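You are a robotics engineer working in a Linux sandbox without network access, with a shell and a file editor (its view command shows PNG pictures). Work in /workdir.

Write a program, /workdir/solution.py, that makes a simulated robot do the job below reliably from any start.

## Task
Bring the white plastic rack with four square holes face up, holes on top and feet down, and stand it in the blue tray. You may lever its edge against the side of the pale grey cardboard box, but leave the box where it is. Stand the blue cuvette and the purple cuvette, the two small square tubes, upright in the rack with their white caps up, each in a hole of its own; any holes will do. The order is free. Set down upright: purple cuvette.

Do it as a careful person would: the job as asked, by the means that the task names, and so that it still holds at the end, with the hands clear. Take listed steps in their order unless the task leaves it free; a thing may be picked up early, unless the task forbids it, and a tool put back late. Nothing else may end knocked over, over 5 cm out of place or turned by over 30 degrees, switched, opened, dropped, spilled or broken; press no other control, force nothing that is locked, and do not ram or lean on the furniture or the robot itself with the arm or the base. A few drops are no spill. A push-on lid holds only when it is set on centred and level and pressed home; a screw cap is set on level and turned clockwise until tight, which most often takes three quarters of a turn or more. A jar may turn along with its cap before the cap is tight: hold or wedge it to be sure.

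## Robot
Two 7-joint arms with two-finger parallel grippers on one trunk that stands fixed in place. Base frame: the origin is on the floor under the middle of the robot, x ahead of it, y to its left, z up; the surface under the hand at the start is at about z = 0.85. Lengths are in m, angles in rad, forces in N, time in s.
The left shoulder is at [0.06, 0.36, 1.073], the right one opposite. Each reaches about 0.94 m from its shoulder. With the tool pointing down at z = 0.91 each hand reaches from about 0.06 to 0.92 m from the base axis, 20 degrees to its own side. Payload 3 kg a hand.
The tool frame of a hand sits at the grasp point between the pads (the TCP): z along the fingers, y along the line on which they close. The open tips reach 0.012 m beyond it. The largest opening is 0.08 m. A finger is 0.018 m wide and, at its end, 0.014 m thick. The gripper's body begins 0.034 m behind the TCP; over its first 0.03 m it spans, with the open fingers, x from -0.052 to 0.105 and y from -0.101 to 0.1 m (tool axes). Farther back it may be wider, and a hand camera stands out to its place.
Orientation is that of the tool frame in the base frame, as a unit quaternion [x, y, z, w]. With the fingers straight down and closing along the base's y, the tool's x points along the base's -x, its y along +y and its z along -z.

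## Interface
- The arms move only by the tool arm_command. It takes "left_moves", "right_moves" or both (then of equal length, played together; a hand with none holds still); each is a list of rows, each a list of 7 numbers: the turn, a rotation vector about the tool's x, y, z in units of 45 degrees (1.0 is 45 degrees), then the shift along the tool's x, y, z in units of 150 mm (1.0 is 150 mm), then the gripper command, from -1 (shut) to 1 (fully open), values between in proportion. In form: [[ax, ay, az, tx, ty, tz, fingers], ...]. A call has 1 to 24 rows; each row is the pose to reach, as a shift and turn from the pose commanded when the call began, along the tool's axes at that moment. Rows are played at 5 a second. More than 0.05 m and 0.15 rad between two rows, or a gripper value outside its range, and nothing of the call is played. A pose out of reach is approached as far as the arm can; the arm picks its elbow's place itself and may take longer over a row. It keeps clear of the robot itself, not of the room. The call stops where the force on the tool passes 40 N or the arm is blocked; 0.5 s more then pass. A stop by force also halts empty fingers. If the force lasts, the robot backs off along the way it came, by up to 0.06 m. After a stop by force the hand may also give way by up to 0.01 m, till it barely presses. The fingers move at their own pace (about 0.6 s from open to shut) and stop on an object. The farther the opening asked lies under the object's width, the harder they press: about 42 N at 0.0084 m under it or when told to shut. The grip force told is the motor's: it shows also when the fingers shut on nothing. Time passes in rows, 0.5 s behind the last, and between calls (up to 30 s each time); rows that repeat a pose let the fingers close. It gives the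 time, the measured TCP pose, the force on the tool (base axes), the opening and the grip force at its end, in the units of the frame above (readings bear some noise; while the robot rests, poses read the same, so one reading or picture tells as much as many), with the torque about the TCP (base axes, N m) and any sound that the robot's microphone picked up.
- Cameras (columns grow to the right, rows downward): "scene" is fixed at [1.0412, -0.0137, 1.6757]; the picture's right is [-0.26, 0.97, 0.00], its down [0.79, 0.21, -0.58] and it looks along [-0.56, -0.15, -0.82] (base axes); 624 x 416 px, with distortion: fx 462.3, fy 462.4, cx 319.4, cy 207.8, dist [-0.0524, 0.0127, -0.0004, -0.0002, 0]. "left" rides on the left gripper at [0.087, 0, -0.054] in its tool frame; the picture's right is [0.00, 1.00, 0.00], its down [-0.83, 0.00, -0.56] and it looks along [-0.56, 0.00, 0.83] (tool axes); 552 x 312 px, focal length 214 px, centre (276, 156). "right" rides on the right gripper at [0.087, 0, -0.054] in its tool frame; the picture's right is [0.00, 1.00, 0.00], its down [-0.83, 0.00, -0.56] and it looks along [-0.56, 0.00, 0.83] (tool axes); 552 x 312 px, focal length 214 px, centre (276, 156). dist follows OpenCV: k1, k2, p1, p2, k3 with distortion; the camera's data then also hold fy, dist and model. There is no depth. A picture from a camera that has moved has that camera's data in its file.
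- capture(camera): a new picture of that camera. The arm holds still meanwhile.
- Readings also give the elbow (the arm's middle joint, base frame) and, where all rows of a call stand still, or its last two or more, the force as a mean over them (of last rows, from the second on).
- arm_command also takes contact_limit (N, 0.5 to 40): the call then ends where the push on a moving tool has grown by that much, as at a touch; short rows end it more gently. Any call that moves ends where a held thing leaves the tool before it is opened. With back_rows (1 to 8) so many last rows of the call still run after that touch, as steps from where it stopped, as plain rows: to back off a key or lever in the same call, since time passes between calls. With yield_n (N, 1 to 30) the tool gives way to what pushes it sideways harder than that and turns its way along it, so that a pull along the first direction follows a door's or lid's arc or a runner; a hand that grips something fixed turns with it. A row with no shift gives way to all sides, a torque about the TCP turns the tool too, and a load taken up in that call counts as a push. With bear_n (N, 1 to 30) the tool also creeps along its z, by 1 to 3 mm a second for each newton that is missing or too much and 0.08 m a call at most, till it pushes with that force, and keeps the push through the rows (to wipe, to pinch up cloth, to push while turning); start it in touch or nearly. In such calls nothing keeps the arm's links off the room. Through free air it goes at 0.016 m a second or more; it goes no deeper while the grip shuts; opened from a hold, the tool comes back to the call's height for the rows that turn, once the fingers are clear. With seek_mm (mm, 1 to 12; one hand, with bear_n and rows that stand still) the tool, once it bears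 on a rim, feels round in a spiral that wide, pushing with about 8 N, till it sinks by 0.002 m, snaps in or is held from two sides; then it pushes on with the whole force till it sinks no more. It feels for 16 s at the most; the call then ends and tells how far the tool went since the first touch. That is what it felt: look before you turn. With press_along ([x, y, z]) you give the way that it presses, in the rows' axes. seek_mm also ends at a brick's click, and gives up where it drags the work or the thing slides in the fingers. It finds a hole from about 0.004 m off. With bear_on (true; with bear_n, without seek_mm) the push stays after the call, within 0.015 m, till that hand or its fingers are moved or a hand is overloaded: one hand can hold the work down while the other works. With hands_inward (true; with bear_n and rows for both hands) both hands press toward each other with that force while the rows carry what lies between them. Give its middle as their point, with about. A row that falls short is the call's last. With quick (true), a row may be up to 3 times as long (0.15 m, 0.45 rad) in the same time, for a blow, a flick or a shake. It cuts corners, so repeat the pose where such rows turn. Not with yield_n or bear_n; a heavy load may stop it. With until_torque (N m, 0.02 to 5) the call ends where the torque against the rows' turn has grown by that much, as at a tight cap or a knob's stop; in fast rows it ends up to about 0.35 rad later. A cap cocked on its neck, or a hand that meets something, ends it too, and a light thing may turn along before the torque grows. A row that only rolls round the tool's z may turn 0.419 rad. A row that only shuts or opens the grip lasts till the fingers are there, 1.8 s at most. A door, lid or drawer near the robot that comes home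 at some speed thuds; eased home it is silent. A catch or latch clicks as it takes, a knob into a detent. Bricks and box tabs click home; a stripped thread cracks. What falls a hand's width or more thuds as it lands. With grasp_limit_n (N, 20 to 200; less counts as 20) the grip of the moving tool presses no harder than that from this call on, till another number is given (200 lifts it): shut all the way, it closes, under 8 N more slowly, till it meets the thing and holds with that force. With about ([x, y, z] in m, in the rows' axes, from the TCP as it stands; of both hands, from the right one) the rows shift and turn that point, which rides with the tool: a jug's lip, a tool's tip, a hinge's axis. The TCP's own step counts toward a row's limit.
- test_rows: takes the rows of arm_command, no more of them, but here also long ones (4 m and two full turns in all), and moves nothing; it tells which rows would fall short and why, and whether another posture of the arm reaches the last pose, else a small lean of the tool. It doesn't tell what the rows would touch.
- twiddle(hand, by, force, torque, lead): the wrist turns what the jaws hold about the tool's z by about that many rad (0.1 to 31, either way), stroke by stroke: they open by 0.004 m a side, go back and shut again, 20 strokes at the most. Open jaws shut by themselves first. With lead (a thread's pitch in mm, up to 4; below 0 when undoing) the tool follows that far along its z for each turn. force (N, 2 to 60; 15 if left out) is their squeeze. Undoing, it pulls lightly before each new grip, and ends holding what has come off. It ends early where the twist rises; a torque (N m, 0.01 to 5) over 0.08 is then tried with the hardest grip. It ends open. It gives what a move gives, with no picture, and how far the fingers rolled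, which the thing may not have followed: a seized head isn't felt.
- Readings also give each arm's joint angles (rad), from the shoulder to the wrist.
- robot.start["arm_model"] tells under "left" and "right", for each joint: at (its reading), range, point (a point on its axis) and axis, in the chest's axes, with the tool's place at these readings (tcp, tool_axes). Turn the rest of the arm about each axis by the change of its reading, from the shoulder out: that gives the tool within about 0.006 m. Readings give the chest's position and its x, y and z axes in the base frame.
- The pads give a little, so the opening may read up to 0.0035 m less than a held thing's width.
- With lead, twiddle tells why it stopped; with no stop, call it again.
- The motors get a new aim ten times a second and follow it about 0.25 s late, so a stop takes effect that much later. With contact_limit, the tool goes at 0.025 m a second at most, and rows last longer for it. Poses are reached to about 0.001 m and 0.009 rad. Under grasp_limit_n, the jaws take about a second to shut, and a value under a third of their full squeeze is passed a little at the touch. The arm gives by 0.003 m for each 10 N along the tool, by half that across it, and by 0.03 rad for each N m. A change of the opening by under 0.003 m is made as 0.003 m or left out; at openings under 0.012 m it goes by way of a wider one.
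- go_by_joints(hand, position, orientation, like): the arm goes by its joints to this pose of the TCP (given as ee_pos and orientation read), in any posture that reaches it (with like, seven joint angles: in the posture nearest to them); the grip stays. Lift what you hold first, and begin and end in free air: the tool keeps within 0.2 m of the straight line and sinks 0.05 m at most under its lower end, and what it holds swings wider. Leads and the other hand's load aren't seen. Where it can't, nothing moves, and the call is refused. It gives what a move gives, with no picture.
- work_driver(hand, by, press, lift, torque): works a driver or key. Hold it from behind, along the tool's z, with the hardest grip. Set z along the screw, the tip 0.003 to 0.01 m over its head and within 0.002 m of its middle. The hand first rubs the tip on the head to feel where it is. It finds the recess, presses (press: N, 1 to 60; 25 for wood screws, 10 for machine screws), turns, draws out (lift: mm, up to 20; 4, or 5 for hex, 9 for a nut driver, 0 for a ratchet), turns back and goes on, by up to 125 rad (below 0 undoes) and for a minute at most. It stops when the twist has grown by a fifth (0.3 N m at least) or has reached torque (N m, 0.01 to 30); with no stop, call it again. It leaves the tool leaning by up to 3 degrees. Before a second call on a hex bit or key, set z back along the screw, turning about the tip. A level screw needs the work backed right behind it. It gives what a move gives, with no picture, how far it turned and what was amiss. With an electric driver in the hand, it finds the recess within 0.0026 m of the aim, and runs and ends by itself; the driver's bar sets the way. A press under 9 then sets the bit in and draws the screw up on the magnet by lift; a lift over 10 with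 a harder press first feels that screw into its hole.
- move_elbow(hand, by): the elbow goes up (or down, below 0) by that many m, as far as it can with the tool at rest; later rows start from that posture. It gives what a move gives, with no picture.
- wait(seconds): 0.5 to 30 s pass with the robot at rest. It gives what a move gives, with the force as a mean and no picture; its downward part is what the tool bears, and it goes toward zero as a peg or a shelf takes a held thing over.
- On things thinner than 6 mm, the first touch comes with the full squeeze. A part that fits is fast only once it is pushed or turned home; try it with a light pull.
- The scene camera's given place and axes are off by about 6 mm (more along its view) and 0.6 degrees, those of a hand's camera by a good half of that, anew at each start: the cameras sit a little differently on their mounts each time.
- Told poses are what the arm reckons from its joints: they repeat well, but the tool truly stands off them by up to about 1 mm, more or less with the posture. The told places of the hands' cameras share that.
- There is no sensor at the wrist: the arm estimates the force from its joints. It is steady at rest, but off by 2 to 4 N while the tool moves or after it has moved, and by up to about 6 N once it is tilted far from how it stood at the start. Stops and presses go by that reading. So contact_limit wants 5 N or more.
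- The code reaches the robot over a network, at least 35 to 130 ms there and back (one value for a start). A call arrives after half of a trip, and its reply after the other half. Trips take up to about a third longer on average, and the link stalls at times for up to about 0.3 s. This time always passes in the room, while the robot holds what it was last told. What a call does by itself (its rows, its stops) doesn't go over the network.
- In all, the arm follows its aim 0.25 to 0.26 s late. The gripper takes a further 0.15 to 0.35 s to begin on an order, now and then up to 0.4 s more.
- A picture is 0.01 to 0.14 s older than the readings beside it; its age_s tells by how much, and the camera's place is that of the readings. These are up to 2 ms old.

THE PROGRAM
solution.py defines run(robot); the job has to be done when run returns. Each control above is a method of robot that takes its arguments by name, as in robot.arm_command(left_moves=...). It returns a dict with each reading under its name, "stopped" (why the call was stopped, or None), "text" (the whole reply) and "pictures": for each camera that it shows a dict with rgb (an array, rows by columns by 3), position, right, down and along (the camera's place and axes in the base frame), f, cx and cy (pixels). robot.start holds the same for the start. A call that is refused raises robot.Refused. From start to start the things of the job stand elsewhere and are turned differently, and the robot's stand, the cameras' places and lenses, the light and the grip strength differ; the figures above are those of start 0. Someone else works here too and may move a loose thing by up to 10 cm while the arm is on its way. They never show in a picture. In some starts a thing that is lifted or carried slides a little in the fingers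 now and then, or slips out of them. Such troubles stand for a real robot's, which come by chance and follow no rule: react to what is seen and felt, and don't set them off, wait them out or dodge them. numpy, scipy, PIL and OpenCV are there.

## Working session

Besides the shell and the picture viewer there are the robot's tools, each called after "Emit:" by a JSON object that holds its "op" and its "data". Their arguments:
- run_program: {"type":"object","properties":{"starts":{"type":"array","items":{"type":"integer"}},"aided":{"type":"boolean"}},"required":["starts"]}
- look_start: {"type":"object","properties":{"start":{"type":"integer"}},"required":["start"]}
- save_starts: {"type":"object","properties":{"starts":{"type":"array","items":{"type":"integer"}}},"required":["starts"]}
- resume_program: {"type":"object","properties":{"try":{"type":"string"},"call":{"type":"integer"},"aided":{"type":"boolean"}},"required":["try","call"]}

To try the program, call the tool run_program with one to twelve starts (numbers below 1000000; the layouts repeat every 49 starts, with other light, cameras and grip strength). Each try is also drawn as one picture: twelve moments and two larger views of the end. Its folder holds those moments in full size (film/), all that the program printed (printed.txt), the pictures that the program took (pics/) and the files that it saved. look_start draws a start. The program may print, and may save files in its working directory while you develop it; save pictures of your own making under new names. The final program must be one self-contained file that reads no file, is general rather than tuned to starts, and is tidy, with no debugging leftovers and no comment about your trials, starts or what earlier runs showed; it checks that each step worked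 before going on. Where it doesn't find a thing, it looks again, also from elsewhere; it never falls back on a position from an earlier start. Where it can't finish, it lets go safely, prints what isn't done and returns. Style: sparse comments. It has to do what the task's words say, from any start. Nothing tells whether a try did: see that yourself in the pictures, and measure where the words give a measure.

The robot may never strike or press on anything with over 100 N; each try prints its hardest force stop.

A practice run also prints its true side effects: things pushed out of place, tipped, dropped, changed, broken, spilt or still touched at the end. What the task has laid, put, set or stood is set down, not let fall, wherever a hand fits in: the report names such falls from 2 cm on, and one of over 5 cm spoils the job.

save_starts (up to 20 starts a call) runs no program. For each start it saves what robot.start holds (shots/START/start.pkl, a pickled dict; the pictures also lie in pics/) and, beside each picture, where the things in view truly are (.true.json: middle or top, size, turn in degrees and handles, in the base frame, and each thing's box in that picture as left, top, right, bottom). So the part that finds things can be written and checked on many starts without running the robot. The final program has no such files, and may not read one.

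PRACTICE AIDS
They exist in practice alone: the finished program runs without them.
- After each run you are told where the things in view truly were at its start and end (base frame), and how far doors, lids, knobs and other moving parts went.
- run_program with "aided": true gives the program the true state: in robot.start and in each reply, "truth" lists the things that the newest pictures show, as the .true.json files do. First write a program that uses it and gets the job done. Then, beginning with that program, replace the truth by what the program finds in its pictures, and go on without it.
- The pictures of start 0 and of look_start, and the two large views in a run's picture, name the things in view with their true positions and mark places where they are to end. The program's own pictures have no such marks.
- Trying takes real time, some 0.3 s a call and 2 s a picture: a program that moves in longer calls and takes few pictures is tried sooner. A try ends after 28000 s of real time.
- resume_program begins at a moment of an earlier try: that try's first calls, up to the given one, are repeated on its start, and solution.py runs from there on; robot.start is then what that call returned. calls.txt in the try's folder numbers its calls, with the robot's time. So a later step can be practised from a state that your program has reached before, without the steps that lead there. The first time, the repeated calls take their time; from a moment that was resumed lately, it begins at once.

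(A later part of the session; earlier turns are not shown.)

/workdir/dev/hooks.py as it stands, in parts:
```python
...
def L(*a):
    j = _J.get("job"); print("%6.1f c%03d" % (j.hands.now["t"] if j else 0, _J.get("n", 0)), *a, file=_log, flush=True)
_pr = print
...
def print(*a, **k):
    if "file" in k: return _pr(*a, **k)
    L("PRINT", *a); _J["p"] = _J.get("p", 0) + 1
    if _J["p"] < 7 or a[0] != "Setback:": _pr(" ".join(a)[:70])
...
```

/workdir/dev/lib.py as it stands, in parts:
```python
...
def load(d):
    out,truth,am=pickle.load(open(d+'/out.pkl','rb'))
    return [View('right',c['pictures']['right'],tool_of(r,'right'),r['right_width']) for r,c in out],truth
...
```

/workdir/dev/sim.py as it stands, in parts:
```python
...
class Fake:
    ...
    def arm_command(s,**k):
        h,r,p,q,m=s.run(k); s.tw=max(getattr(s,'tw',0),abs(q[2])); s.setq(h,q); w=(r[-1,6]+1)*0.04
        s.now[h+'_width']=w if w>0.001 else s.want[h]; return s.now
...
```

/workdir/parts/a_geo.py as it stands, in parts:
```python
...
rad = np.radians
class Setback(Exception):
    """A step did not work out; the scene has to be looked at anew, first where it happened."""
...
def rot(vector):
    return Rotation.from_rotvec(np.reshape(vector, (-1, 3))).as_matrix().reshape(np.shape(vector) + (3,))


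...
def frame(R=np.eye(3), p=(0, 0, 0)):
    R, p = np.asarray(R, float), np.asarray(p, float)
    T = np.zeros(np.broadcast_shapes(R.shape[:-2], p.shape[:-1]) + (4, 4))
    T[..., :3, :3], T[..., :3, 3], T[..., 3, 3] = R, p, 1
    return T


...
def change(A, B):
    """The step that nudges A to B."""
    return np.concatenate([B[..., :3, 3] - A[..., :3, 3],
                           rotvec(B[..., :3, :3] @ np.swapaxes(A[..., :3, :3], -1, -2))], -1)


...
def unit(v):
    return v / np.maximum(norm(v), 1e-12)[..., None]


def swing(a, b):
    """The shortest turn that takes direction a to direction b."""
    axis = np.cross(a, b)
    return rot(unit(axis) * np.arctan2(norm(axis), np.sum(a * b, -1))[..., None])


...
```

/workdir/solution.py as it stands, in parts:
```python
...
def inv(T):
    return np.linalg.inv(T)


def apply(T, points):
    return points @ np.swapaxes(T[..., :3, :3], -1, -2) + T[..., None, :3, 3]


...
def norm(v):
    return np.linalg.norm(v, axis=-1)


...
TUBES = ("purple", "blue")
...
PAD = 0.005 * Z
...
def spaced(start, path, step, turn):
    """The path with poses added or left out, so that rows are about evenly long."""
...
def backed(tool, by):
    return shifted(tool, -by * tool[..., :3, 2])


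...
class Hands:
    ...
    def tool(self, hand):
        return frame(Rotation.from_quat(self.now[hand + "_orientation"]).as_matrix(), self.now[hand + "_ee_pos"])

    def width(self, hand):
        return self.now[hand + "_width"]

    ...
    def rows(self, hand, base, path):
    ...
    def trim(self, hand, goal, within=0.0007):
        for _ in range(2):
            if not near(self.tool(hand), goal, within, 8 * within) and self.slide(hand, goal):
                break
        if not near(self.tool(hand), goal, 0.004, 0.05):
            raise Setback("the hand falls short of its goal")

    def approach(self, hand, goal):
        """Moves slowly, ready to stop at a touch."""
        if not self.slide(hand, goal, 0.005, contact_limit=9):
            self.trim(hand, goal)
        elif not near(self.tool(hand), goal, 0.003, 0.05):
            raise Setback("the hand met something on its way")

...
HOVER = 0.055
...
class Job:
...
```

View /workdir/dev/tmp_185.png

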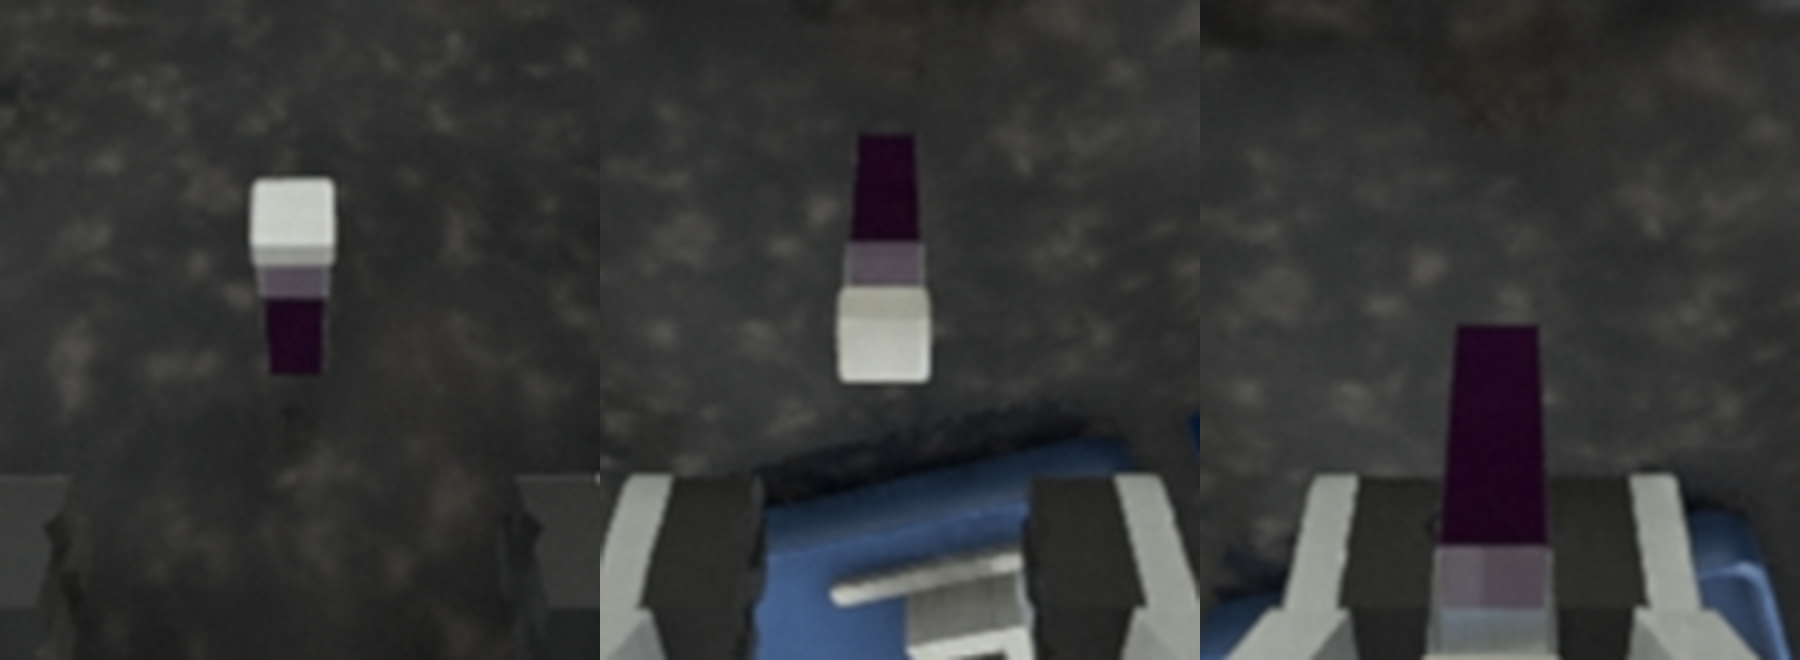

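```bash
cd /workdir && ls -lt dev/*.py | head -12; cat dev/hooks.py; echo ------; cat dev/probe4.py; echo -----; for r in runs/009_start38 runs/010_start11 runs/010_start2 runs/016_start34 runs/021_start0 runs/021_start34; do echo == $r; grep -n "passed its limit" $r/log.txt | cut -c1-200 | head -3; done
```

```text
-rw-r--r-- 1 agent agent 86001 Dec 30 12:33 dev/final_v2.py
-rw-r--r-- 1 agent agent  1272 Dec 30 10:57 dev/t_hand3.py
-rw-r--r-- 1 agent agent 85870 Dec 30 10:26 dev/final_v1.py
-rw-r--r-- 1 agent agent   611 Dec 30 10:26 dev/ends.py
-rw-r--r-- 1 agent agent   751 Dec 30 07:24 dev/see_hand.py
-rw-r--r-- 1 agent agent  1446 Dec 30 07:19 dev/t_hand2.py
-rw-r--r-- 1 agent agent  1191 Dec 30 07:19 dev/handset.py
-rw-r--r-- 1 agent agent  4057 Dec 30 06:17 dev/sim.py
-rw-r--r-- 1 agent agent  1216 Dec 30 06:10 dev/ctl3.py
-rw-r--r-- 1 agent agent   262 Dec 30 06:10 dev/ctl2.py
-rw-r--r-- 1 agent agent  2226 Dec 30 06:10 dev/ctl.py
-rw-r--r-- 1 agent agent   642 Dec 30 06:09 dev/mv.py


# ================================================================ development hooks
import pickle as _pk, time as _tm, traceback as _tb
_log = open("log.txt", "w"); _dump = []; _moves = []; _J = {}
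np.set_printoptions(precision=1, suppress=True, linewidth=220)
def L(*a):
    j = _J.get("job"); print("%6.1f c%03d" % (j.hands.now["t"] if j else 0, _J.get("n", 0)), *a, file=_log, flush=True)
_pr = print
def P(T): return "(%.1f %.1f %.1f|x %.2f %.2f %.2f z %.2f %.2f %.2f)" % (*(T[:3, 3] * 1000), *T[:3, 0], *T[:3, 2])
def D(A, B):
    d = change(A, B); return "d%s r%s" % (d[:3] * 1000, np.degrees(d[3:]))
_N = {'box': 'box of spare lamps', 'tray': 'blue specimen tray', 'rack': 'cuvette rack', 'purple': 'purple cuvette', 'blue': 'blue cuvette'}
def TR(name, T):
    t = _J.get("truth", {}).get(_N[name])
    return " ERR%s tilt%s" % ((T[:3, 3] - t["centre"]) * 1000, t["tilt"]) if t else ""
class _Robot:
    def __init__(s, r): s.r = r; s.start = r.start; s.Refused = r.Refused
    def __getattr__(s, k):
        def f(**kw):
            _J["n"] = _J.get("n", 0) + 1
            try: o = getattr(s.r, k)(**kw)
            except s.r.Refused as e: L("REFUSED", k, e); raise
            if k not in ("capture", "test_rows"): _moves.append((_J["n"], k, kw, {a: b for a, b in o.items() if a.startswith(("left_", "right_", "stopped"))}, "short" in o["text"]))
            if k == "capture": _J["truth"] = {t["name"]: t for t in o.get("truth", [])}
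            elif k == "test_rows":
                if "short" in o["text"]: L("  test:", o["text"][:160])
            else:
                h = "left" if "left_moves" in kw or kw.get("hand") == "left" else "right"
                ex = {a: b for a, b in kw.items() if "moves" not in a and k == "arm_command"}
                extra = [l for l in o["text"].split("\n") if not l.startswith(("t:", "left_", "right_", "chest", "right joints", "left joints"))]
                if ex or o["stopped"] or extra or k != "arm_command":
                    L("  ", k, h, ex, "z%.4f" % o[h + "_ee_pos"][2], "e%.2f" % o[h + "_elbow"][2], "w%.4f" % o[h + "_width"], o[h + "_finger_force"], o[h + "_ft_force"], extra)
            return o
        return f
def _wrap(cls, k, show):
    g = getattr(cls, k)
    def f(s, *a, **kw):
        t = _tm.process_time(); o = g(s, *a, **kw); m = show(s, o, *a, **kw)
        if m: L(k, m, "[%.1fs]" % (_tm.process_time() - t) if _tm.process_time() - t > 1 else "")
        return o
    setattr(cls, k, f)
def _cap(s, o, hand):
    _dump.append(dict(n=_J["n"], hand=hand, rgb=o.rgb.astype(np.uint8), told=o.told, tool=o.tool, width=s.width(hand), pose=dict(s.scene.pose), held={h: tuple(l) for h, l in s.held.items()}, mount=dict(s.scene.mount), q={h: s.joints(h) for h in PARKED}, truth=_J.get("truth")))
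_wrap(Hands, "capture", _cap)
_wrap(Scene, "seek", lambda s, o, n, v: f"{n} {len(v)}v " + (f"{P(o[0])} q{o[1]:.2f}/{o[2]:.0f}" + TR(n, o[0]) if o else "none"))
_wrap(Scene, "refit", lambda s, o, n, v: f"{n} {D(s.pose[n], o[0])} q{o[1]:.2f}/{o[2]:.0f}" + TR(n, o[0]) if o[2] > 15 else None)
_wrap(Scene, "in_hand", lambda s, o, n, g, v: f"{n} {P(o[0])} {D(g, o[0])} q{o[1]:.2f}/{o[2]:.0f}" + TR(n, v.tool @ o[0]))
_wrap(Job, "identify", lambda s, o, v: f"{len(v)}v missing {s.missing()} " + " ".join("%s:%.2f/%d" % (n, *s.scene.quality(n, T, v)) + (TR(n, T) if n in TUBES or n == "rack" else "") for n, T in s.scene.pose.items()) + f" undone {s.undone()}")
_wrap(Job, "calibrate", lambda s, o, v: " ".join(str(change(np.eye(4), m) * 1000) for m in s.scene.mount.values()))
_wrap(Job, "plan_pick", lambda s, o, h, n, d=False: f"{h} {n} {'detour ' * d}at {P(s.scene.pose[n])} " + (f"tool {P(o[1])} grip {P(inv(o[1]) @ s.scene.pose[n])} open {o[2]:.3f}" if o else "NONE"))
_wrap(Job, "plan_place", lambda s, o, h: f"{h} {o[0]} {P(o[1])} tool {P(o[2][-1])} top {o[2][:, 2, 3].max():.3f}")
_wrap(Job, "lower", lambda s, o, h, p, b: "%.1f" % (o * 1000))
_wrap(Hands, "way_to", lambda s, o, h, g, *a, **k: f"NONE {P(g)} q{s.joints(h)}" if o is None else None)
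def print(*a, **k):
    if "file" in k: return _pr(*a, **k)
    L("PRINT", *a); _J["p"] = _J.get("p", 0) + 1
    if _J["p"] < 7 or a[0] != "Setback:": _pr(" ".join(a)[:70])
_run = run; _init = Job.__init__
def _i(s, r): _init(s, r); _J["job"] = s
Job.__init__ = _i
def run(robot):
    try: _run(_Robot(robot))
    except Exception: L(_tb.format_exc()); _pr(_tb.format_exc()[-600:])
    _pk.dump((_dump, robot.start["arm_model"]), open("dump.pkl", "wb")); _pk.dump(_moves, open("moves.pkl", "wb"))
------
import numpy as np
from collections import Counter
from scipy.spatial.transform import Rotation as Ro
def run(robot):
    rng=np.random.default_rng(2)
    g=lambda w:w/0.04-1
    def move(t=(0,0,0),r=(0,0,0),w=0.031,n=2,ramp=False,**k):
        return robot.arm_command(right_moves=[[*(np.array(r)/45*((i+1)/n if ramp else 1)),*(np.array(t)/150*((i+1)/n if ramp else 1)),g(w)] for i in range(n)],**k)
    def truth():
        c=robot.capture(camera="right")
        return [np.array(t["centre"]) for t in c.get("truth",[]) if "blue cuv" in t["name"]][0]
    o=robot.start; R0=Ro.from_quat(o["right_orientation"]); c=truth(); ws=[]
    ax=np.cross(R0.apply([0,1,0]),[0,0,1]); ax*=np.sign(ax[1]); ax/=np.linalg.norm(ax)
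    for k in range(150):
        a=rng.choice([15,20,25,30,35]); R=R0*Ro.from_rotvec([0,np.radians(a-15)*SIGN,0])
        z=R.apply([0,0,1]); x=R.apply([1,0,0])
        p=c+ax*(rng.choice([.017,.02])+rng.uniform(-.001,.001))-0.005*z+R.apply([0,rng.uniform(-.001,.001),0])
        p[2]=0.8512+0.012*abs(z[2])+0.009*abs(x[2])+rng.uniform(0,.001)
        Rn=Ro.from_quat(o["right_orientation"])
        move(Rn.inv().apply(p-o["right_ee_pos"])*1000,np.degrees((Rn.inv()*R).as_rotvec()),n=4,ramp=True,contact_limit=9)
        o=move(w=0,n=4,grasp_limit_n=28); ws.append(round(o["right_width"]*1000,1))
        if k==0: print(a,z,ws)
        o=move(w=0.034,n=4)
        if k%6==5 or not 11.5<ws[-1]<12.8:
            c=truth(); off=R.inv().apply(c-o["right_ee_pos"])[1]
            if abs(off)>0.005 or not 11.5<ws[-1]<12.8: print("odd",k,a,ws[-1],c,off)
            if abs(off)>0.007: break
    print(sorted(Counter(ws).items()),c)
SIGN=-1
-----
== runs/009_start38
== runs/010_start11
== runs/010_start2
== runs/016_start34
== runs/021_start0
21:  58.8 c041    arm_command right {} z0.8682 e1.24 w0.0320 0.0 [0.2, 0.4, -0.1] ['stops so far: 1, the hardest at 40 N', 'stopped in row 1 (right hand): the force on the tool passed its limit at 40 
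== runs/021_start34
```

```bash
cd /workdir && ls -d runs/027* runs/029* runs/030*; for r in runs/027_start110; do tail -60 $r/solution.py; head -20 $r/printed.txt | cut -c1-200; done; nproc
```

```text
runs/027_start110
runs/029_start134
runs/029_start135
runs/029_start136
runs/029_start137
runs/029_start138
runs/029_start139
runs/029_start140
runs/029_start141
runs/029_start142
runs/029_start143
runs/029_start144
runs/029_start145
runs/030_start139
import numpy as np
def run(robot):
    def go(y, opening, n=1, z=0.0, **k):
        return robot.arm_command(right_moves=[[0,0,0,0,y/0.15,z/0.15,opening/0.04-1]]*n, **k)
    z0 = robot.start["right_ee_pos"][2]
    for variant in "ABC":
        out = []
        for i, y in enumerate([0.5,-0.5,1,-1,1.5,-1.5,2,-2,3,-3]*2):
            o = go(y/1000, 0.031, 2)
            o = go(0, 0.031, 2, z=o["right_ee_pos"][2]-z0)
            before = o
            if variant == "B": go(0, 0.0155, 4)
            o = go(0, 0, 4, grasp_limit_n=20 if variant == "C" else 28)
            stop = o["stopped"]
            if stop: o = go(0, 0, 4)
            out.append("%g:%s%.0f/%.1f" % (y, "STOP" if stop else "", np.linalg.norm(np.array(o["right_ft_force"])-before["right_ft_force"]), 1000*(o["right_ee_pos"][2]-before["right_ee_pos"][2])))
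            if not 0.011 < o["right_width"] < 0.0135: print(variant, *out, "lost", o["right_width"]); return
            go(0, 0.016, 4); go(0, 0.031, 4)
        print(variant, *out)
A 0.5:1/0.2 -0.5:1/-0.1 1:0/0.0 -1:0/0.0 1.5:0/0.0 -1.5:1/0.0 2:0/0.0 -2:0/0.0 3:1/0.0 -3:1/0.1 0.5:1/0.3 -0.5:0/0.0 1:0/0.0 -1:1/0.1 1.5:0/0.0 -1.5:1/0.2 2:0/0.0 -2:2/0.4 3:0/0.0 -3:2/0.9
B 0.5:0/0.0 -0.5:1/0.2 1:0/0.0 -1:2/0.2 1.5:0/0.0 -1.5:0/0.0 2:1/-1.0 -2:0/0.0 3:0/0.0 -3:2/-0.5 0.5:0/0.0 -0.5:0/0.0 1:2/0.0 -1:1/0.3 1.5:1/0.1 -1.5:1/0.0 2:0/0.0 -2:0/0.1 3:0/0.0 -3:0/0.0
C 0.5:1/-0.4 -0.5:0/0.0 1:0/0.0 -1:0/0.0 1.5:1/0.3 -1.5:0/-0.1 2:2/0.8 -2:0/0.2 3:0/0.1 -3:2/0.8 0.5:3/0.3 -0.5:1/0.1 1:0/0.3 -1:0/0.0 1.5:1/0.2 -1.5:2/0.2 2:0/0.1 -2:1/0.0 3:0/0.2 -3:1/1.3
2
```

```bash
cd /workdir && cat > dev/probe5.py <<'EOF'
import numpy as np, pickle
from collections import Counter
from scipy.spatial.transform import Rotation as Ro
N, SEED, VARIANTS = 240, 1, "AB"
def run(robot):
    rng = np.random.default_rng(SEED)
    o = robot.start
    def pose(o): return Ro.from_quat(o["right_orientation"]), np.array(o["right_ee_pos"])
    def go(rows, **k):
        return robot.arm_command(right_moves=[[*(np.array(r) / np.radians(45)), *(np.array(t) / 0.15), w / 0.04 - 1] for r, t, w in rows], **k)
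    zero = np.zeros(3)
    R0, p0 = pose(o); R, p = R0, p0.copy(); log = []
    for k in range(N):
        v = VARIANTS[k % len(VARIANTS)]
        back = (R.inv().apply(p0 - p)[1], (R.inv() * R0).as_rotvec()[2])
        off = np.array([rng.normal(0, .0005), rng.normal(0.1 * back[0], .0006), rng.normal(0, .0006)])
        turn = np.array([rng.normal(0, .005), rng.normal(0, .005), rng.normal(0.1 * back[1], .03)])
        Rg, pg = R * Ro.from_rotvec(turn), p + R.apply(off)
        Rn, pn = pose(o)
        o = go([((Rn.inv() * Rg).as_rotvec(), Rn.inv().apply(pg - pn), 0.031)] * 2)
        before = o
        still = lambda w, n=4: [(zero, zero, w)] * n
        creep = lambda w, dz, n=7: [(zero, np.array([0, 0, dz * (i + 1) / n]), w) for i in range(n)]
        if v == "A": o = go(still(0), grasp_limit_n=28)
        if v == "B": o = go(creep(0, .0003), grasp_limit_n=28, contact_limit=10)
        stop, text = o["stopped"], o["text"]
        if stop: o = go(still(0))
        Rn, pn = pose(o)
        log.append((k, v, off, turn, stop, o["right_width"], pn - before["right_ee_pos"], np.array(o["right_ft_force"]) - before["right_ft_force"]))
        if stop and "passed its limit" in stop: print(k, v, (off * 1000).round(1), np.degrees(turn).round(1), stop[30:90], o["right_width"])
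        if not 0.011 < o["right_width"] < 0.0135: print("lost", k, v, o["right_width"]); break
        yaw = (R.inv() * Rn).as_rotvec()[2]
        R = R * Ro.from_rotvec([0, 0, yaw]); y = R.apply([0, 1, 0]); p = p + y * ((pn - p) @ y)
        o = go(still(0.0165, 2) + still(0.031, 2))
    pickle.dump(log, open("closings.pkl", "wb"))
    print(sorted(Counter((l[1], (l[4] or "")[-200:][30:60]) for l in log).items()))
EOF
cp dev/probe5.py solution.py; sed -n 145,152p runs/025_start107/calls.txt
```

```text
145 217.2 s capture
146 218.1 s arm_command
147 221.1 s arm_command
148 222.0 s arm_command
149 222.8 s arm_command
150 224.0 s arm_command
151 225.8 s arm_command
152 227.5 s arm_command
```

Emit:
{"op": "resume_program", "data": {"try": "025_start107", "call": 149}}

```text
start 107: the program ran to its end; ended at 243 s after 11 calls; force stops 0; side effects: none; picture: runs/037_start107/film.png
truly, at the start (base frame, m): cuvette rack middle [0.648, -0.25, 0.923], turned 180.0 degrees; coupon tray top [0.457, -0.044, 0.854], turned 169.0 degrees; blue cuvette middle [0.46, -0.174, 0.856], turned -180.0 degrees; purple cuvette middle [0.48, -0.294, 0.856], turned -180.0 degrees; blue specimen tray middle [0.457, -0.044, 0.858], turned 169.0 degrees; prism spectrometer telescope middle [0.681, 0.24, 1.041], turned to 0.0 degrees (shut 0.0, open 70.0); spectrometer cover middle [0.805, 0.247, 0.997], its own corners [[1.004, 0.501, 0.906], [0.616, 0.335, 0.854], [0.517, 0.065, 0.85], [1.1, 0.165, 0.85]], 42% lying open; box of spare lamps middle [0.75, -0.25, 0.91], turned -90.0 degrees
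truly, at the end (base frame, m): cuvette rack middle [0.456, -0.044, 0.864], turned 169.0 degrees; coupon tray top [0.457, -0.044, 0.854], turned 169.0 degrees; blue cuvette middle [0.612, -0.235, 0.856], turned -178.0 degrees; purple cuvette middle [0.659, -0.288, 0.856], turned -61.0 degrees; box of spare lamps middle [0.751, -0.25, 0.91], turned -90.0 degrees; blue specimen tray middle [0.457, -0.044, 0.858], turned 169.0 degrees
truly, parts that move: prism spectrometer telescope turns from 0 (shut) to 70 (open) degrees: 0 at the start, 0 to 0 on the way, 0 at the end
lost 3 B 0.0
[(('A', ''), 2), (('B', ''), 2)]
```

```bash
cd /workdir && python3 -c "
import pickle,numpy as np
np.set_printoptions(precision=1,suppress=True)
for l in pickle.load(open('runs/037_start107/closings.pkl','rb')): print(l[0],l[1],l[2]*1000,np.degrees(l[3]),l[4],l[5],l[6]*1000,l[7])
"; tail -12 runs/037_start107/calls.txt; grep -n "blue\|PRINT" runs/025_start107/log.txt | cut -c1-170 | head -30
```

```text
0 A [0.2 0.5 0.2] [-0.4  0.3  0.8] None 0.0119 [0. 0. 0.] [0.1 0.  0. ]
1 B [-0.3  0.3  0.2] [0.1 0.  0.9] None 0.0119 [ 0.  -0.1 -0.1] [0. 0. 0.]
2 A [-0.4 -0.2 -0.3] [ 0.2  0.  -0.7] None 0.0119 [ 0.   0.  -0.1] [0.  0.1 0.3]
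3 B [-0.4 -0.3  0. ] [-0.1  0.4  1.6] None 0.0 [0. 0. 0.] [ 0.1  0.  -0.2]
149 222.8 s arm_command
150 223.9 s arm_command
151 225.7 s arm_command
152 227.9 s arm_command
153 229.0 s arm_command
154 231.4 s arm_command
155 233.6 s arm_command
156 234.7 s arm_command
157 236.5 s arm_command
158 238.9 s arm_command
159 240.0 s arm_command
160 242.6 s arm_command
5:  18.9 c016 seek blue 4v (459.7 -175.3 856.4|x -0.01 1.00 0.00 z -0.00 -0.00 1.00) q0.94/232 [1.0s]
6:  18.9 c016 identify 4v missing [] box:0.99/311 tray:0.98/340 rack:0.80/422 purple:0.79/232 blue:0.94/232 undone ['rack', 'purple', 'blue'] [6.1s]
22:  71.9 c051 plan_pick right blue at (459.6 -175.1 856.3|x -0.00 1.00 0.00 z -0.00 -0.00 1.00) tool (459.5 -153.8 865.1|x -0.00 0.97 -0.26 z 0.00 -0.26 -0.97) grip (-18
23:  77.7 c054 refit blue d[-0.1 -0.6 -0.1] r[0.1 0.  0.5] q0.91/52 
26:  85.0 c059 in_hand blue (-18.0 -0.1 14.1|x 0.97 -0.01 -0.26 z -0.26 0.00 -0.97) d[-0.2 -0.1 -0.5] r[-0.1  0.  -0.4] q0.78/89 
28:  91.3 c063 in_hand blue (-18.0 -0.2 14.1|x 0.97 -0.01 -0.26 z -0.26 0.00 -0.97) d[-0.  -0.1 -0. ] r[-0. -0. -0.] q0.13/89 
30:  92.7 c065 in_hand blue (-18.0 -0.4 14.3|x 0.97 -0.01 -0.26 z -0.26 0.00 -0.97) d[ 0.1 -0.2  0.3] r[-0.  -0.1 -0.1] q0.12/89 
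34: 106.3 c072 refit blue d[13.4 24.7 -0.4] r[-1.4 -0.2  4.7] q0.50/52 
35: 106.3 c072 seek blue 1v (346.8 -87.1 867.4|x -0.31 -0.94 -0.12 z -0.67 0.12 0.74) q0.46/52 
36: 106.3 c073 plan_pick right blue at (502.9 -165.3 875.6|x -0.01 0.02 1.00 z -0.43 -0.90 0.02) tool (502.9 -165.0 884.6|x -0.43 -0.90 0.02 z 0.01 -0.02 -1.00) grip (-0.
37: 114.3 c076 refit blue d[1.2 0.4 0.7] r[-0.2  1.   0.1] q0.49/52 
38: 114.3 c076 seek blue 1v (498.9 -174.8 856.5|x -0.49 -0.87 -0.00 z -0.00 -0.00 1.00) q0.94/52 
39: 114.3 c077 plan_pick right blue at (498.9 -174.8 856.5|x -0.49 -0.87 -0.00 z -0.00 -0.00 1.00) tool (488.1 -194.0 865.9|x -0.44 -0.79 -0.42 z 0.21 0.37 -0.91) grip (-
40: 116.7 c079 refit blue d[-0.4  0.1 -0. ] r[-0.   0.   0.2] q0.71/52 
43: 123.2 c083 in_hand blue (-16.4 0.0 17.0|x 0.90 0.00 -0.43 z -0.43 0.00 -0.90) d[-0.4  0.  -0.4] r[0.1 0.6 0.1] q0.95/77 
45: 129.7 c086 PRINT Setback: the blue has left the fingers
46: 143.4 c098 seek blue 3v (611.7 -235.8 856.3|x 1.00 0.03 0.00 z -0.00 0.00 1.00) q0.89/172 
47: 143.4 c098 identify 3v missing [] box:0.96/80 tray:0.98/198 purple:0.94/172 rack:0.87/299 blue:0.89/172 undone ['purple', 'blue'] [1.1s]
48: 143.4 c098 plan_pick right blue at (611.7 -235.8 856.3|x 1.00 0.03 0.00 z -0.00 -0.00 1.00) NONE 
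56: 161.9 c109 PRINT Setback: the purple has left the fingers
58: 174.2 c120 identify 3v missing [] box:0.97/89 tray:0.98/174 rack:0.93/260 blue:0.95/133 purple:0.93/172 undone ['purple', 'blue'] 
59: 174.2 c120 plan_pick right blue at (611.5 -236.2 856.4|x 1.00 0.03 0.00 z -0.00 -0.00 1.00) NONE 
103: 263.6 c179 identify 3v missing [] box:0.83/15 tray:0.97/295 rack:0.89/358 blue:0.87/60 purple:0.79/123 undone ['blue'] 
104: 263.6 c179 plan_pick right blue at (611.7 -236.3 856.4|x 1.00 0.02 0.00 z -0.00 -0.00 1.00) NONE 
107: 269.4 c182 plan_pick right blue at (611.7 -236.3 856.4|x 1.00 0.02 0.00 z -0.00 -0.00 1.00) NONE 
108: 269.4 c183 plan_pick right blue detour at (611.7 -236.3 856.4|x 1.00 0.02 0.00 z -0.00 -0.00 1.00) tool (607.7 -236.3 863.2|x -1.00 -0.02 -0.00 z 0.00 0.00 -1.00) gr
111: 275.0 c186 refit blue d[0.3 0.5 0.1] r[ 0. -0.  1.] q0.94/52 
117: 283.1 c192 in_hand blue (-3.5 -0.4 6.0|x -1.00 0.00 -0.01 z 0.01 -0.00 -1.00) d[ 0.8 -0.4 -0.3] r[-0.  -0.  -0.1] q0.79/88 
121: 291.3 c196 in_hand blue (-3.2 -0.1 6.1|x -1.00 -0.00 0.00 z -0.00 -0.00 -1.00) d[0.4 0.2 0.2] r[-0.   0.3  0.1] q0.96/88 
123: 292.7 c198 in_hand blue (-2.8 -0.1 5.6|x -1.00 0.00 0.01 z -0.01 -0.00 -1.00) d[ 0.3  0.1 -0.5] r[ 0.   0.3 -0.1] q0.96/88 
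```

View /workdir/runs/037_start107/film.png

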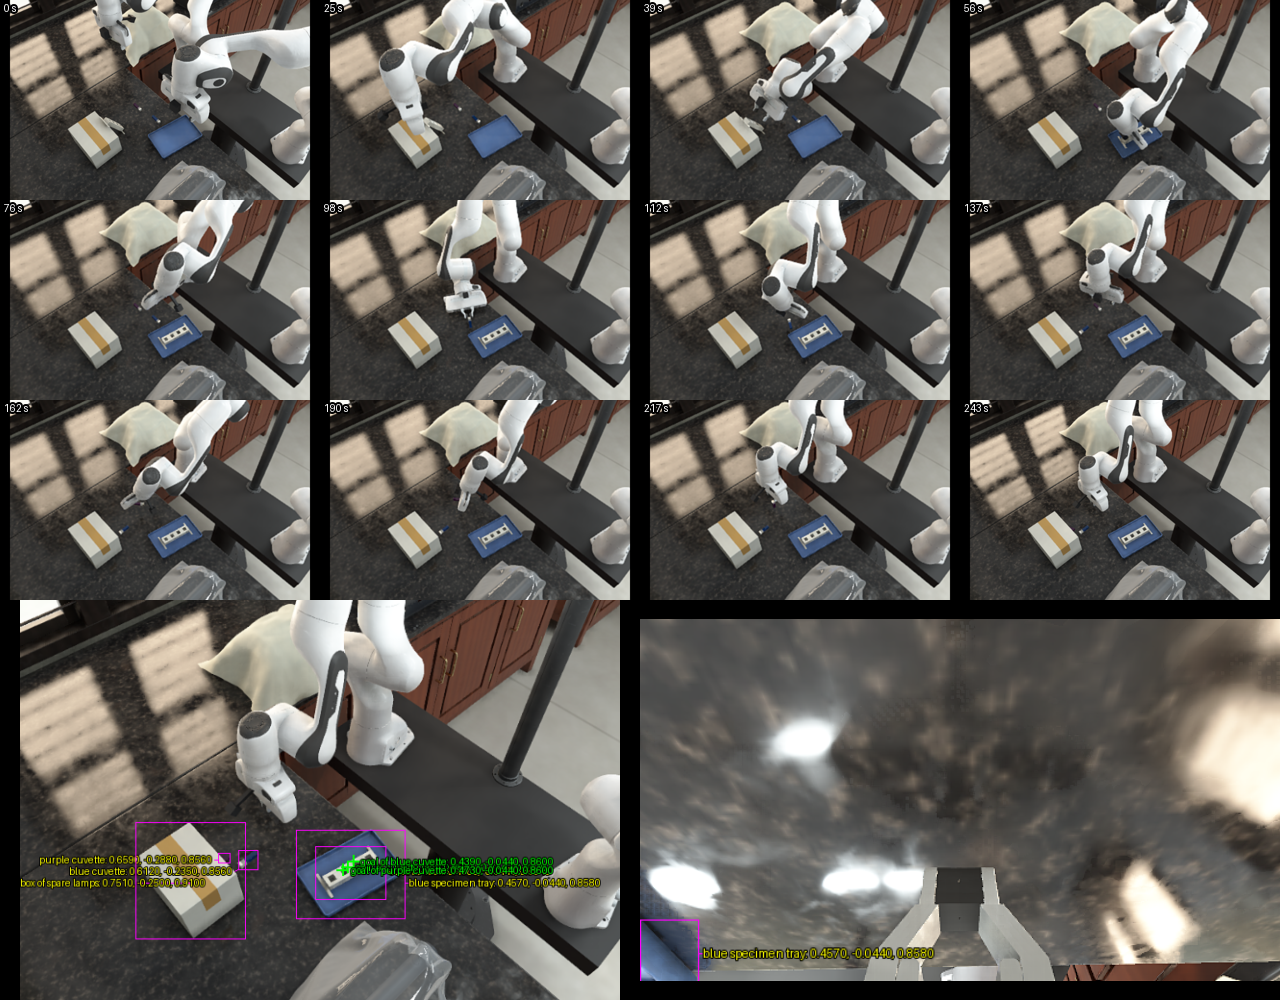

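```bash
cd /workdir && cat > dev/exp_close.py <<'EOF'


# ================================================================ closing experiment
from collections import Counter as _C
_E = dict(left=150, log=[])
_VAR = ["A", "L"]
_close = Job.close_on
def _closings(self, hand, name, grasp):
    hands, rng, robot = self.hands, np.random.default_rng(), self.hands.robot.r
    hands.trim(hand, backed(grasp, HOVER), 0.0015); hands.approach(hand, grasp)
    C0 = grasp @ frame(p=PAD); C0[:3, :3] = swing(C0[:3, 2], -Z) @ C0[:3, :3]; C = C0.copy()
    def go(path, w, **k):
        hands.opening[hand] = w
        hands.now = robot.arm_command(**{hand + "_moves": hands.rows(hand, hands.tool(hand), np.array(path)).tolist()}, **k)
        return hands.now["stopped"]
    while _E["left"] > 0:
        _E["left"] -= 1
        v = _VAR[_E["left"] // 3 % len(_VAR)]
        back = change(np.eye(4), inv(C) @ C0)
        off = np.array([rng.normal(0, .0005), rng.normal(0.1 * back[1], .0005), rng.normal(0, .0006)])
        turn = np.array([rng.normal(0, .004), rng.normal(0, .004), rng.normal(0.1 * back[5], .025)])
        lean = {"L": 12, "M": 6}.get(v, 0)
        G = C @ frame(rot(turn), off) @ frame(rot(rad(lean) * Y)) @ frame(p=-PAD)
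        path = list(spaced(hands.tool(hand), G[None], 0.02, 0.12))
        go(path + [G], 0.031)
        here = hands.tool(hand)
        stop = go([here] * 4, 0, grasp_limit_n=28)
        if stop: go([hands.tool(hand)] * 4, 0)
        w, after = hands.width(hand), hands.tool(hand)
        _E["log"].append((v, off, turn, stop, w, change(here, after), hands.now[hand + "_ft_force"]))
        ok = 0.011 < w < 0.0135
        if stop or not ok: L("EVENT", v, off * 1000, np.degrees(turn), w, (stop or "")[30:90])
        N = after @ frame(p=PAD); y = unit(N[:3, 1] * (1, 1, 0))
        C = frame(np.column_stack([np.cross(y, -Z), y, -Z]), C[:3, 3] + y * ((N[:3, 3] - C[:3, 3]) @ y))
        go([after] * 4, w + 0.004 if ok else 0.031)
        if not ok: break
    self.patience = 28; hands.shunned.clear()
    raise Setback("experiment")
def _close_on(self, hand, name, grasp):
    T = self.scene.pose[name]
    if name in TUBES and T[2, 0] > 0.99 and _E["left"] > 0 and hand == "right" and grasp[2, 2] < -0.99:
        _closings(self, hand, name, grasp)
    if name in TUBES and _E["left"] <= 0:
        self.patience = 0
        raise Setback("over")
    _close(self, hand, name, grasp)
Job.close_on = _close_on
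_run2 = run
def run(robot):
    _run2(robot)
    _pk.dump(_E["log"], open("closings.pkl", "wb"))
    _pr(sorted(_C((l[0], "stop" if l[3] else "", "" if 0.011 < l[4] < 0.0135 else "lost") for l in _E["log"]).items()))
EOF
sed -i 's/if _J\["p"\] < 7 or a\[0\] != "Setback:"/if _J["p"] < _J.get("most", 7) or a[0] != "Setback:"/' dev/hooks.py
echo '_J["most"] = 0' >> dev/exp_close.py
cat parts/*.py dev/hooks.py dev/exp_close.py > solution.py && python3 -m py_compile solution.py && sed -n 1,60p parts/a_geo.py
```

```text
"""Stands the cuvette rack in the tray and both cuvettes in the rack."""
import copy
import itertools
from collections import namedtuple

import cv2
import numpy as np
from scipy.spatial.transform import Rotation

TABLE = 0.85
X, Y, Z = np.eye(3)
rad = np.radians


class Setback(Exception):
    """A step did not work out; the scene has to be looked at anew, first where it happened."""

    def __init__(self, reason, where=None):
        super().__init__(reason)
        self.reason, self.where = reason, where


class Slip(Setback):
    """A held thing has left the fingers."""


# ---------------------------------------------------------------- geometry

def rot(vector):
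    return Rotation.from_rotvec(np.reshape(vector, (-1, 3))).as_matrix().reshape(np.shape(vector) + (3,))


def rotvec(matrix):
    return Rotation.from_matrix(matrix.reshape(-1, 3, 3)).as_rotvec().reshape(matrix.shape[:-1])


def frame(R=np.eye(3), p=(0, 0, 0)):
    R, p = np.asarray(R, float), np.asarray(p, float)
    T = np.zeros(np.broadcast_shapes(R.shape[:-2], p.shape[:-1]) + (4, 4))
    T[..., :3, :3], T[..., :3, 3], T[..., 3, 3] = R, p, 1
    return T


def inv(T):
    return np.linalg.inv(T)


def apply(T, points):
    return points @ np.swapaxes(T[..., :3, :3], -1, -2) + T[..., None, :3, 3]


def shifted(T, by):
    return frame(T[..., :3, :3], T[..., :3, 3] + by)


def nudged(T, step):
    """T shifted by step[:3] and turned about its own origin by step[3:], both in the outer axes."""
    return frame(rot(step[..., 3:]) @ T[..., :3, :3], T[..., :3, 3] + step[..., :3])
```

Emit:
{"op": "run_program", "data": {"starts": [107,110,185,98,99,100]}}

```text
start 107: the program ran to its end; ended at 1040 s after 696 calls; force stops 1, the hardest at 40 N; side effects: none; picture: runs/038_start107/film.png
truly, at the start (base frame, m): cuvette rack middle [0.648, -0.25, 0.923], turned 180.0 degrees; coupon tray top [0.457, -0.044, 0.854], turned 169.0 degrees; blue cuvette middle [0.46, -0.174, 0.856], turned -180.0 degrees; purple cuvette middle [0.48, -0.294, 0.856], turned -180.0 degrees; blue specimen tray middle [0.457, -0.044, 0.858], turned 169.0 degrees; prism spectrometer telescope middle [0.681, 0.24, 1.041], turned to 0.0 degrees (shut 0.0, open 70.0); spectrometer cover middle [0.805, 0.247, 0.997], its own corners [[1.004, 0.501, 0.906], [0.616, 0.335, 0.854], [0.517, 0.065, 0.85], [1.1, 0.165, 0.85]], 42% lying open; box of spare lamps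 middle [0.75, -0.25, 0.91], turned -90.0 degrees
truly, at the end (base frame, m): cuvette rack middle [0.456, -0.044, 0.864], turned 169.0 degrees; coupon tray top [0.457, -0.044, 0.854], turned 169.0 degrees; blue cuvette middle [0.44, -0.041, 0.883], turned 80.0 degrees; purple cuvette middle [0.524, -0.222, 0.876], turned -107.0 degrees
truly, parts that move: prism spectrometer telescope turns from 0 (shut) to 70 (open) degrees: 0 at the start, 0 to 0 on the way, 0 at the end; corner counter second cupboard door turns from 0 (shut) to 105 (open) degrees: 0 at the start, 0 to 0 on the way, 0 at the end
Not done: purple
[(('A', '', ''), 74), (('A', '', 'lost'), 1), (('L', '', ''), 74), (('L', 'stop', ''), 1)]

start 110: the program ran to its end; ended at 902 s after 585 calls; force stops 1, the hardest at 40 N; side effects: none; picture: runs/038_start110/film.png
truly, at the start (base frame, m): cuvette rack middle [0.694, -0.243, 0.922], turned 180.0 degrees; coupon tray top [0.522, -0.035, 0.854], turned -168.0 degrees; blue cuvette middle [0.51, -0.174, 0.856], turned -180.0 degrees; purple cuvette middle [0.53, -0.294, 0.856], turned -180.0 degrees; prism spectrometer telescope middle [0.731, 0.24, 1.041], turned to 0.0 degrees (shut 0.0, open 70.0); blue specimen tray middle [0.522, -0.035, 0.858], turned -168.0 degrees
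truly, at the end (base frame, m): cuvette rack middle [0.508, -0.038, 0.864], turned -168.0 degrees; coupon tray top [0.522, -0.035, 0.854], turned -168.0 degrees; blue cuvette middle [0.623, -0.237, 0.876], turned 65.0 degrees; purple cuvette middle [0.53, -0.294, 0.856], turned -180.0 degrees
truly, parts that move: prism spectrometer telescope turns from 0 (shut) to 70 (open) degrees: 0 at the start, 0 to 0 on the way, 0 at the end
Not done: purple, blue
[(('A', '', ''), 73), (('A', '', 'lost'), 1), (('A', 'stop', ''), 1), (('L', '', ''), 74), (('L', '', 'lost'), 1)]

start 185: the program ran to its end; ended at 1191 s after 718 calls; force stops 3, the hardest at 40 N; side effects: none; picture: runs/038_start185/film.png
truly, at the start (base frame, m): cuvette rack middle [0.724, -0.312, 0.86], turned 127.0 degrees; coupon tray top [0.668, -0.06, 0.854], turned 80.0 degrees; blue cuvette middle [0.56, -0.124, 0.856], turned 180.0 degrees; purple cuvette middle [0.58, -0.244, 0.856], turned 180.0 degrees; prism spectrometer telescope middle [0.781, 0.29, 1.041], turned to 0.0 degrees (shut 0.0, open 70.0); blue specimen tray middle [0.668, -0.06, 0.858], turned 80.0 degrees
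truly, at the end (base frame, m): cuvette rack middle [0.653, -0.058, 0.864], turned -100.0 degrees; coupon tray top [0.668, -0.06, 0.854], turned 80.0 degrees; blue cuvette middle [0.604, -0.377, 0.856], turned 29.0 degrees; purple cuvette middle [0.589, -0.253, 0.876], turned -118.0 degrees; cream dust cover middle [0.172, -0.684, 0.919], its own corners [[0.414, -0.49, 0.845], [-0.073, -0.497, 0.839], [-0.038, -0.911, 0.868], [0.379, -0.897, 0.85]], 54% lying open
truly, parts that move: prism spectrometer telescope turns from 0 (shut) to 70 (open) degrees: 0 at the start, 0 to 0 on the way, 0 at the end
Not done: purple, blue
[(('A', '', ''), 73), (('A', 'stop', ''), 2), (('L', '', ''), 73), (('L', '', 'lost'), 1), (('L', 'stop', ''), 1)]

start 98: the program ran to its end; ended at 954 s after 568 calls; force stops 0; side effects: none; picture: runs/038_start98/film.png
truly, at the start (base frame, m): cuvette rack middle [0.698, -0.2, 0.923], turned 180.0 degrees; coupon tray top [0.657, -0.015, 0.854], turned 175.0 degrees; blue cuvette middle [0.51, -0.124, 0.856], turned 180.0 degrees; purple cuvette middle [0.53, -0.244, 0.856], turned 180.0 degrees; blue specimen tray middle [0.657, -0.015, 0.858], turned 175.0 degrees; box of spare lamps middle [0.8, -0.2, 0.91], turned -90.0 degrees
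truly, at the end (base frame, m): cuvette rack middle [0.657, -0.015, 0.864], turned -5.0 degrees; coupon tray top [0.657, -0.015, 0.854], turned 175.0 degrees; blue cuvette middle [0.595, -0.162, 0.876], turned -178.0 degrees; purple cuvette middle [0.53, -0.244, 0.856], turned 180.0 degrees
truly, parts that move: prism spectrometer telescope turns from 0 (shut) to 70 (open) degrees: 0 at the start, 0 to 0 on the way, 0 at the end; corner counter second cupboard door turns from 0 (shut) to 105 (open) degrees: 0 at the start, 0 to 0 on the way, 0 at the end
Not done: purple, blue
[(('A', '', ''), 75), (('L', '', ''), 75)]

start 99: the program ran to its end; ended at 838 s after 545 calls; force stops 0; side effects: none; picture: runs/038_start99/film.png
truly, at the start (base frame, m): cuvette rack middle [0.698, -0.2, 0.923], turned 180.0 degrees; coupon tray top [0.593, 0.009, 0.854], turned 167.0 degrees; blue cuvette middle [0.51, -0.124, 0.856], turned 180.0 degrees; purple cuvette middle [0.53, -0.244, 0.856], turned 180.0 degrees; prism spectrometer telescope middle [0.731, 0.29, 1.041], turned to 0.0 degrees (shut 0.0, open 70.0); blue specimen tray middle [0.593, 0.009, 0.858], turned 167.0 degrees
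truly, at the end (base frame, m): cuvette rack middle [0.592, 0.009, 0.864], turned 167.0 degrees; coupon tray top [0.593, 0.009, 0.854], turned 167.0 degrees; blue cuvette middle [0.59, -0.154, 0.876], turned -173.0 degrees; purple cuvette middle [0.53, -0.244, 0.856], turned 180.0 degrees
truly, parts that move: prism spectrometer telescope turns from 0 (shut) to 70 (open) degrees: 0 at the start, 0 to 0 on the way, 0 at the end
Not done: purple, blue
[(('A', '', ''), 75), (('L', '', ''), 75)]

start 100: the program ran to its end; ended at 926 s after 586 calls; force stops 2, the hardest at 40 N; side effects: none; picture: runs/038_start100/film.png
truly, at the start (base frame, m): cuvette rack middle [0.698, -0.2, 0.923], turned 180.0 degrees; coupon tray top [0.477, 0.014, 0.854], turned 1.0 degrees; blue cuvette middle [0.51, -0.124, 0.856], turned 180.0 degrees; purple cuvette middle [0.53, -0.244, 0.856], turned 180.0 degrees; blue specimen tray middle [0.477, 0.014, 0.858], turned 1.0 degrees; box of spare lamps middle [0.8, -0.2, 0.91], turned -90.0 degrees
truly, at the end (base frame, m): cuvette rack middle [0.476, 0.015, 0.864], turned -179.0 degrees; coupon tray top [0.477, 0.014, 0.854], turned 1.0 degrees; blue cuvette middle [0.6, -0.158, 0.876], turned 91.0 degrees; purple cuvette middle [0.53, -0.244, 0.856], turned 180.0 degrees
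truly, parts that move: prism spectrometer telescope turns from 0 (shut) to 70 (open) degrees: 0 at the start, 0 to 0 on the way, 0 at the end; corner counter second cupboard door turns from 0 (shut) to 105 (open) degrees: 0 at the start, 0 to 0 on the way, 0 at the end
Not done: purple, blue
[(('A', '', ''), 73), (('A', 'stop', ''), 1), (('A', 'stop', 'lost'), 1), (('L', '', ''), 74), (('L', 'stop', ''), 1)]
```

```bash
cd /workdir && cp dev/final_v2.py solution.py && grep -h -A14 EVENT runs/038_*/log.txt | grep "EVENT\|seek \(blue\|purple\)" | cut -c1-190; python3 -c "
import pickle,glob,numpy as np
np.set_printoptions(precision=2,suppress=True)
L=[l for f in sorted(glob.glob('runs/038_*/closings.pkl')) for l in pickle.load(open(f,'rb'))]
for v in 'AL':
    d=np.array([np.r_[l[5][:3]*1000,np.degrees(l[5][3:])] for l in L if l[0]==v]); n=np.linalg.norm(d[:,:3],axis=1)
    print(v,len(d),np.percentile(n,[50,75,90,95,99,100]), np.percentile(d[:,2],[1,5,50,95,99]))
for l in L:
    if l[3] or not .011<l[4]<.0135: print(l[0],bool(l[3]),l[4],l[5][:3]*1000,l[6])
"
```

```text
 287.4 c073 EVENT L [-0.7  0.5  0.1] [ 0.2  0.4 -0.6] 0.0122  the force on the tool passed its limit at 40 N (the reading
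 328.6 c073 EVENT A [ 0.2 -0.4 -0.1] [ 0.3 -0.1 -0.9] 0.0119  the force on the tool passed its limit at 40 N (the reading
 803.6 c073 EVENT A [-0.5 -0.   1.1] [-0.  -0.5  0.3] 0.0  the held thing left the tool; the commanded pose is now the
 814.7 c084 seek blue 3v (502.2 -118.0 856.6|x -1.00 -0.05 -0.00 z -0.00 0.00 1.00) q0.97/172 
 532.3 c210 EVENT L [0.9 1.  0.4] [-0.4 -0.2 -1.9] 0.0119  the force on the tool passed its limit at 40 N (the reading
 763.9 c210 EVENT A [-1.  -0.7 -0.2] [-0.4  0.4  0.1] 0.0 
 778.9 c222 seek purple 3v (532.9 -225.4 876.1|x -0.00 0.00 1.00 z 0.36 0.93 -0.00) q0.96/172 
 443.5 c083 EVENT L [-1.4 -0.2  0.1] [-0.1  0.3 -2.4] 0.0109 
 457.7 c094 seek blue 3v (613.1 -226.4 876.1|x -0.00 0.00 1.00 z 0.57 0.82 -0.00) q0.96/172 [1.0s]
 711.4 c100 EVENT A [ 0.7 -0.7 -1.1] [-0.3 -0.1  0.7] 0.0 
 723.0 c111 seek blue 3v (624.2 -238.9 876.1|x 0.00 0.00 1.00 z -0.93 0.36 0.00) q0.95/172 
 766.3 c117 EVENT A [-0.5 -1.  -0.2] [ 0.3  0.  -0.1] 0.012  the force on the tool passed its limit at 40 N (the reading
 328.1 c190 EVENT L [-0.2  0.5 -0. ] [-0.8  0.2  0.2] 0.0 
 342.6 c201 seek purple 3v (602.4 -256.4 856.5|x 0.88 -0.48 0.00 z -0.00 0.00 1.00) q0.83/172 
 346.1 c204 seek purple 1v (643.5 -108.3 883.2|x -0.00 -0.01 1.00 z -0.17 -0.99 -0.01) q0.00/40 
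 362.0 c219 seek purple 1v (643.5 -108.6 882.9|x -0.00 0.00 1.00 z -0.17 -0.99 -0.00) q0.00/40 
 518.3 c248 EVENT A [-0.7  0.1  0.6] [ 0.3 -0.3  0.1] 0.012  the force on the tool passed its limit at 40 N (the reading
 994.0 c248 EVENT A [0.6 0.6 0.2] [ 0.  -0.3 -1.7] 0.012  the force on the tool passed its limit at 40 N (the reading
1116.0 c248 EVENT L [ 0.7 -1.2 -0.1] [ 0.2 -0.3 -0.6] 0.012  the force on the tool passed its limit at 40 N (the reading
A 450 [0.14 0.2  0.41 0.62 0.99 1.12] [-0.4 -0.2  0.   0.2  0.7]
L 450 [0.1  0.2  0.5  0.73 1.13 1.56] [-0.5 -0.2  0.   0.2  0.9]
L True 0.0122 [ 0.  -0.1  0.1] [-0.1, 0.4, 1.2]
A True 0.0119 [ 0.   0.  -0.1] [-0.1, 1.1, 1.3]
A True 0.0 [-0.7  0.3  0. ] [-1.0, 2.4, 0.2]
L True 0.0119 [ 0.4 -0.1  1.5] [1.0, -0.9, 0.5]
A False 0.0 [0. 0. 0.] [0.0, 0.0, -1.1]
L False 0.0109 [0. 0. 0.] [0.2, 0.3, 1.5]
A False 0.0 [0.1 0.1 0. ] [1.1, -1.4, 1.6]
A True 0.012 [ 0.3 -0.5  0.9] [-0.2, -1.5, 1.9]
L False 0.0 [0.1 0.  0.1] [-1.4, -0.4, 0.1]
A True 0.012 [ 0.   0.  -0.1] [-0.5, -1.3, 1.4]
A True 0.012 [-0.1  0.1  0.1] [-0.2, -1.6, 0.2]
L True 0.012 [ 0.2 -0.4 -0.2] [0.9, -1.5, 0.6]
```

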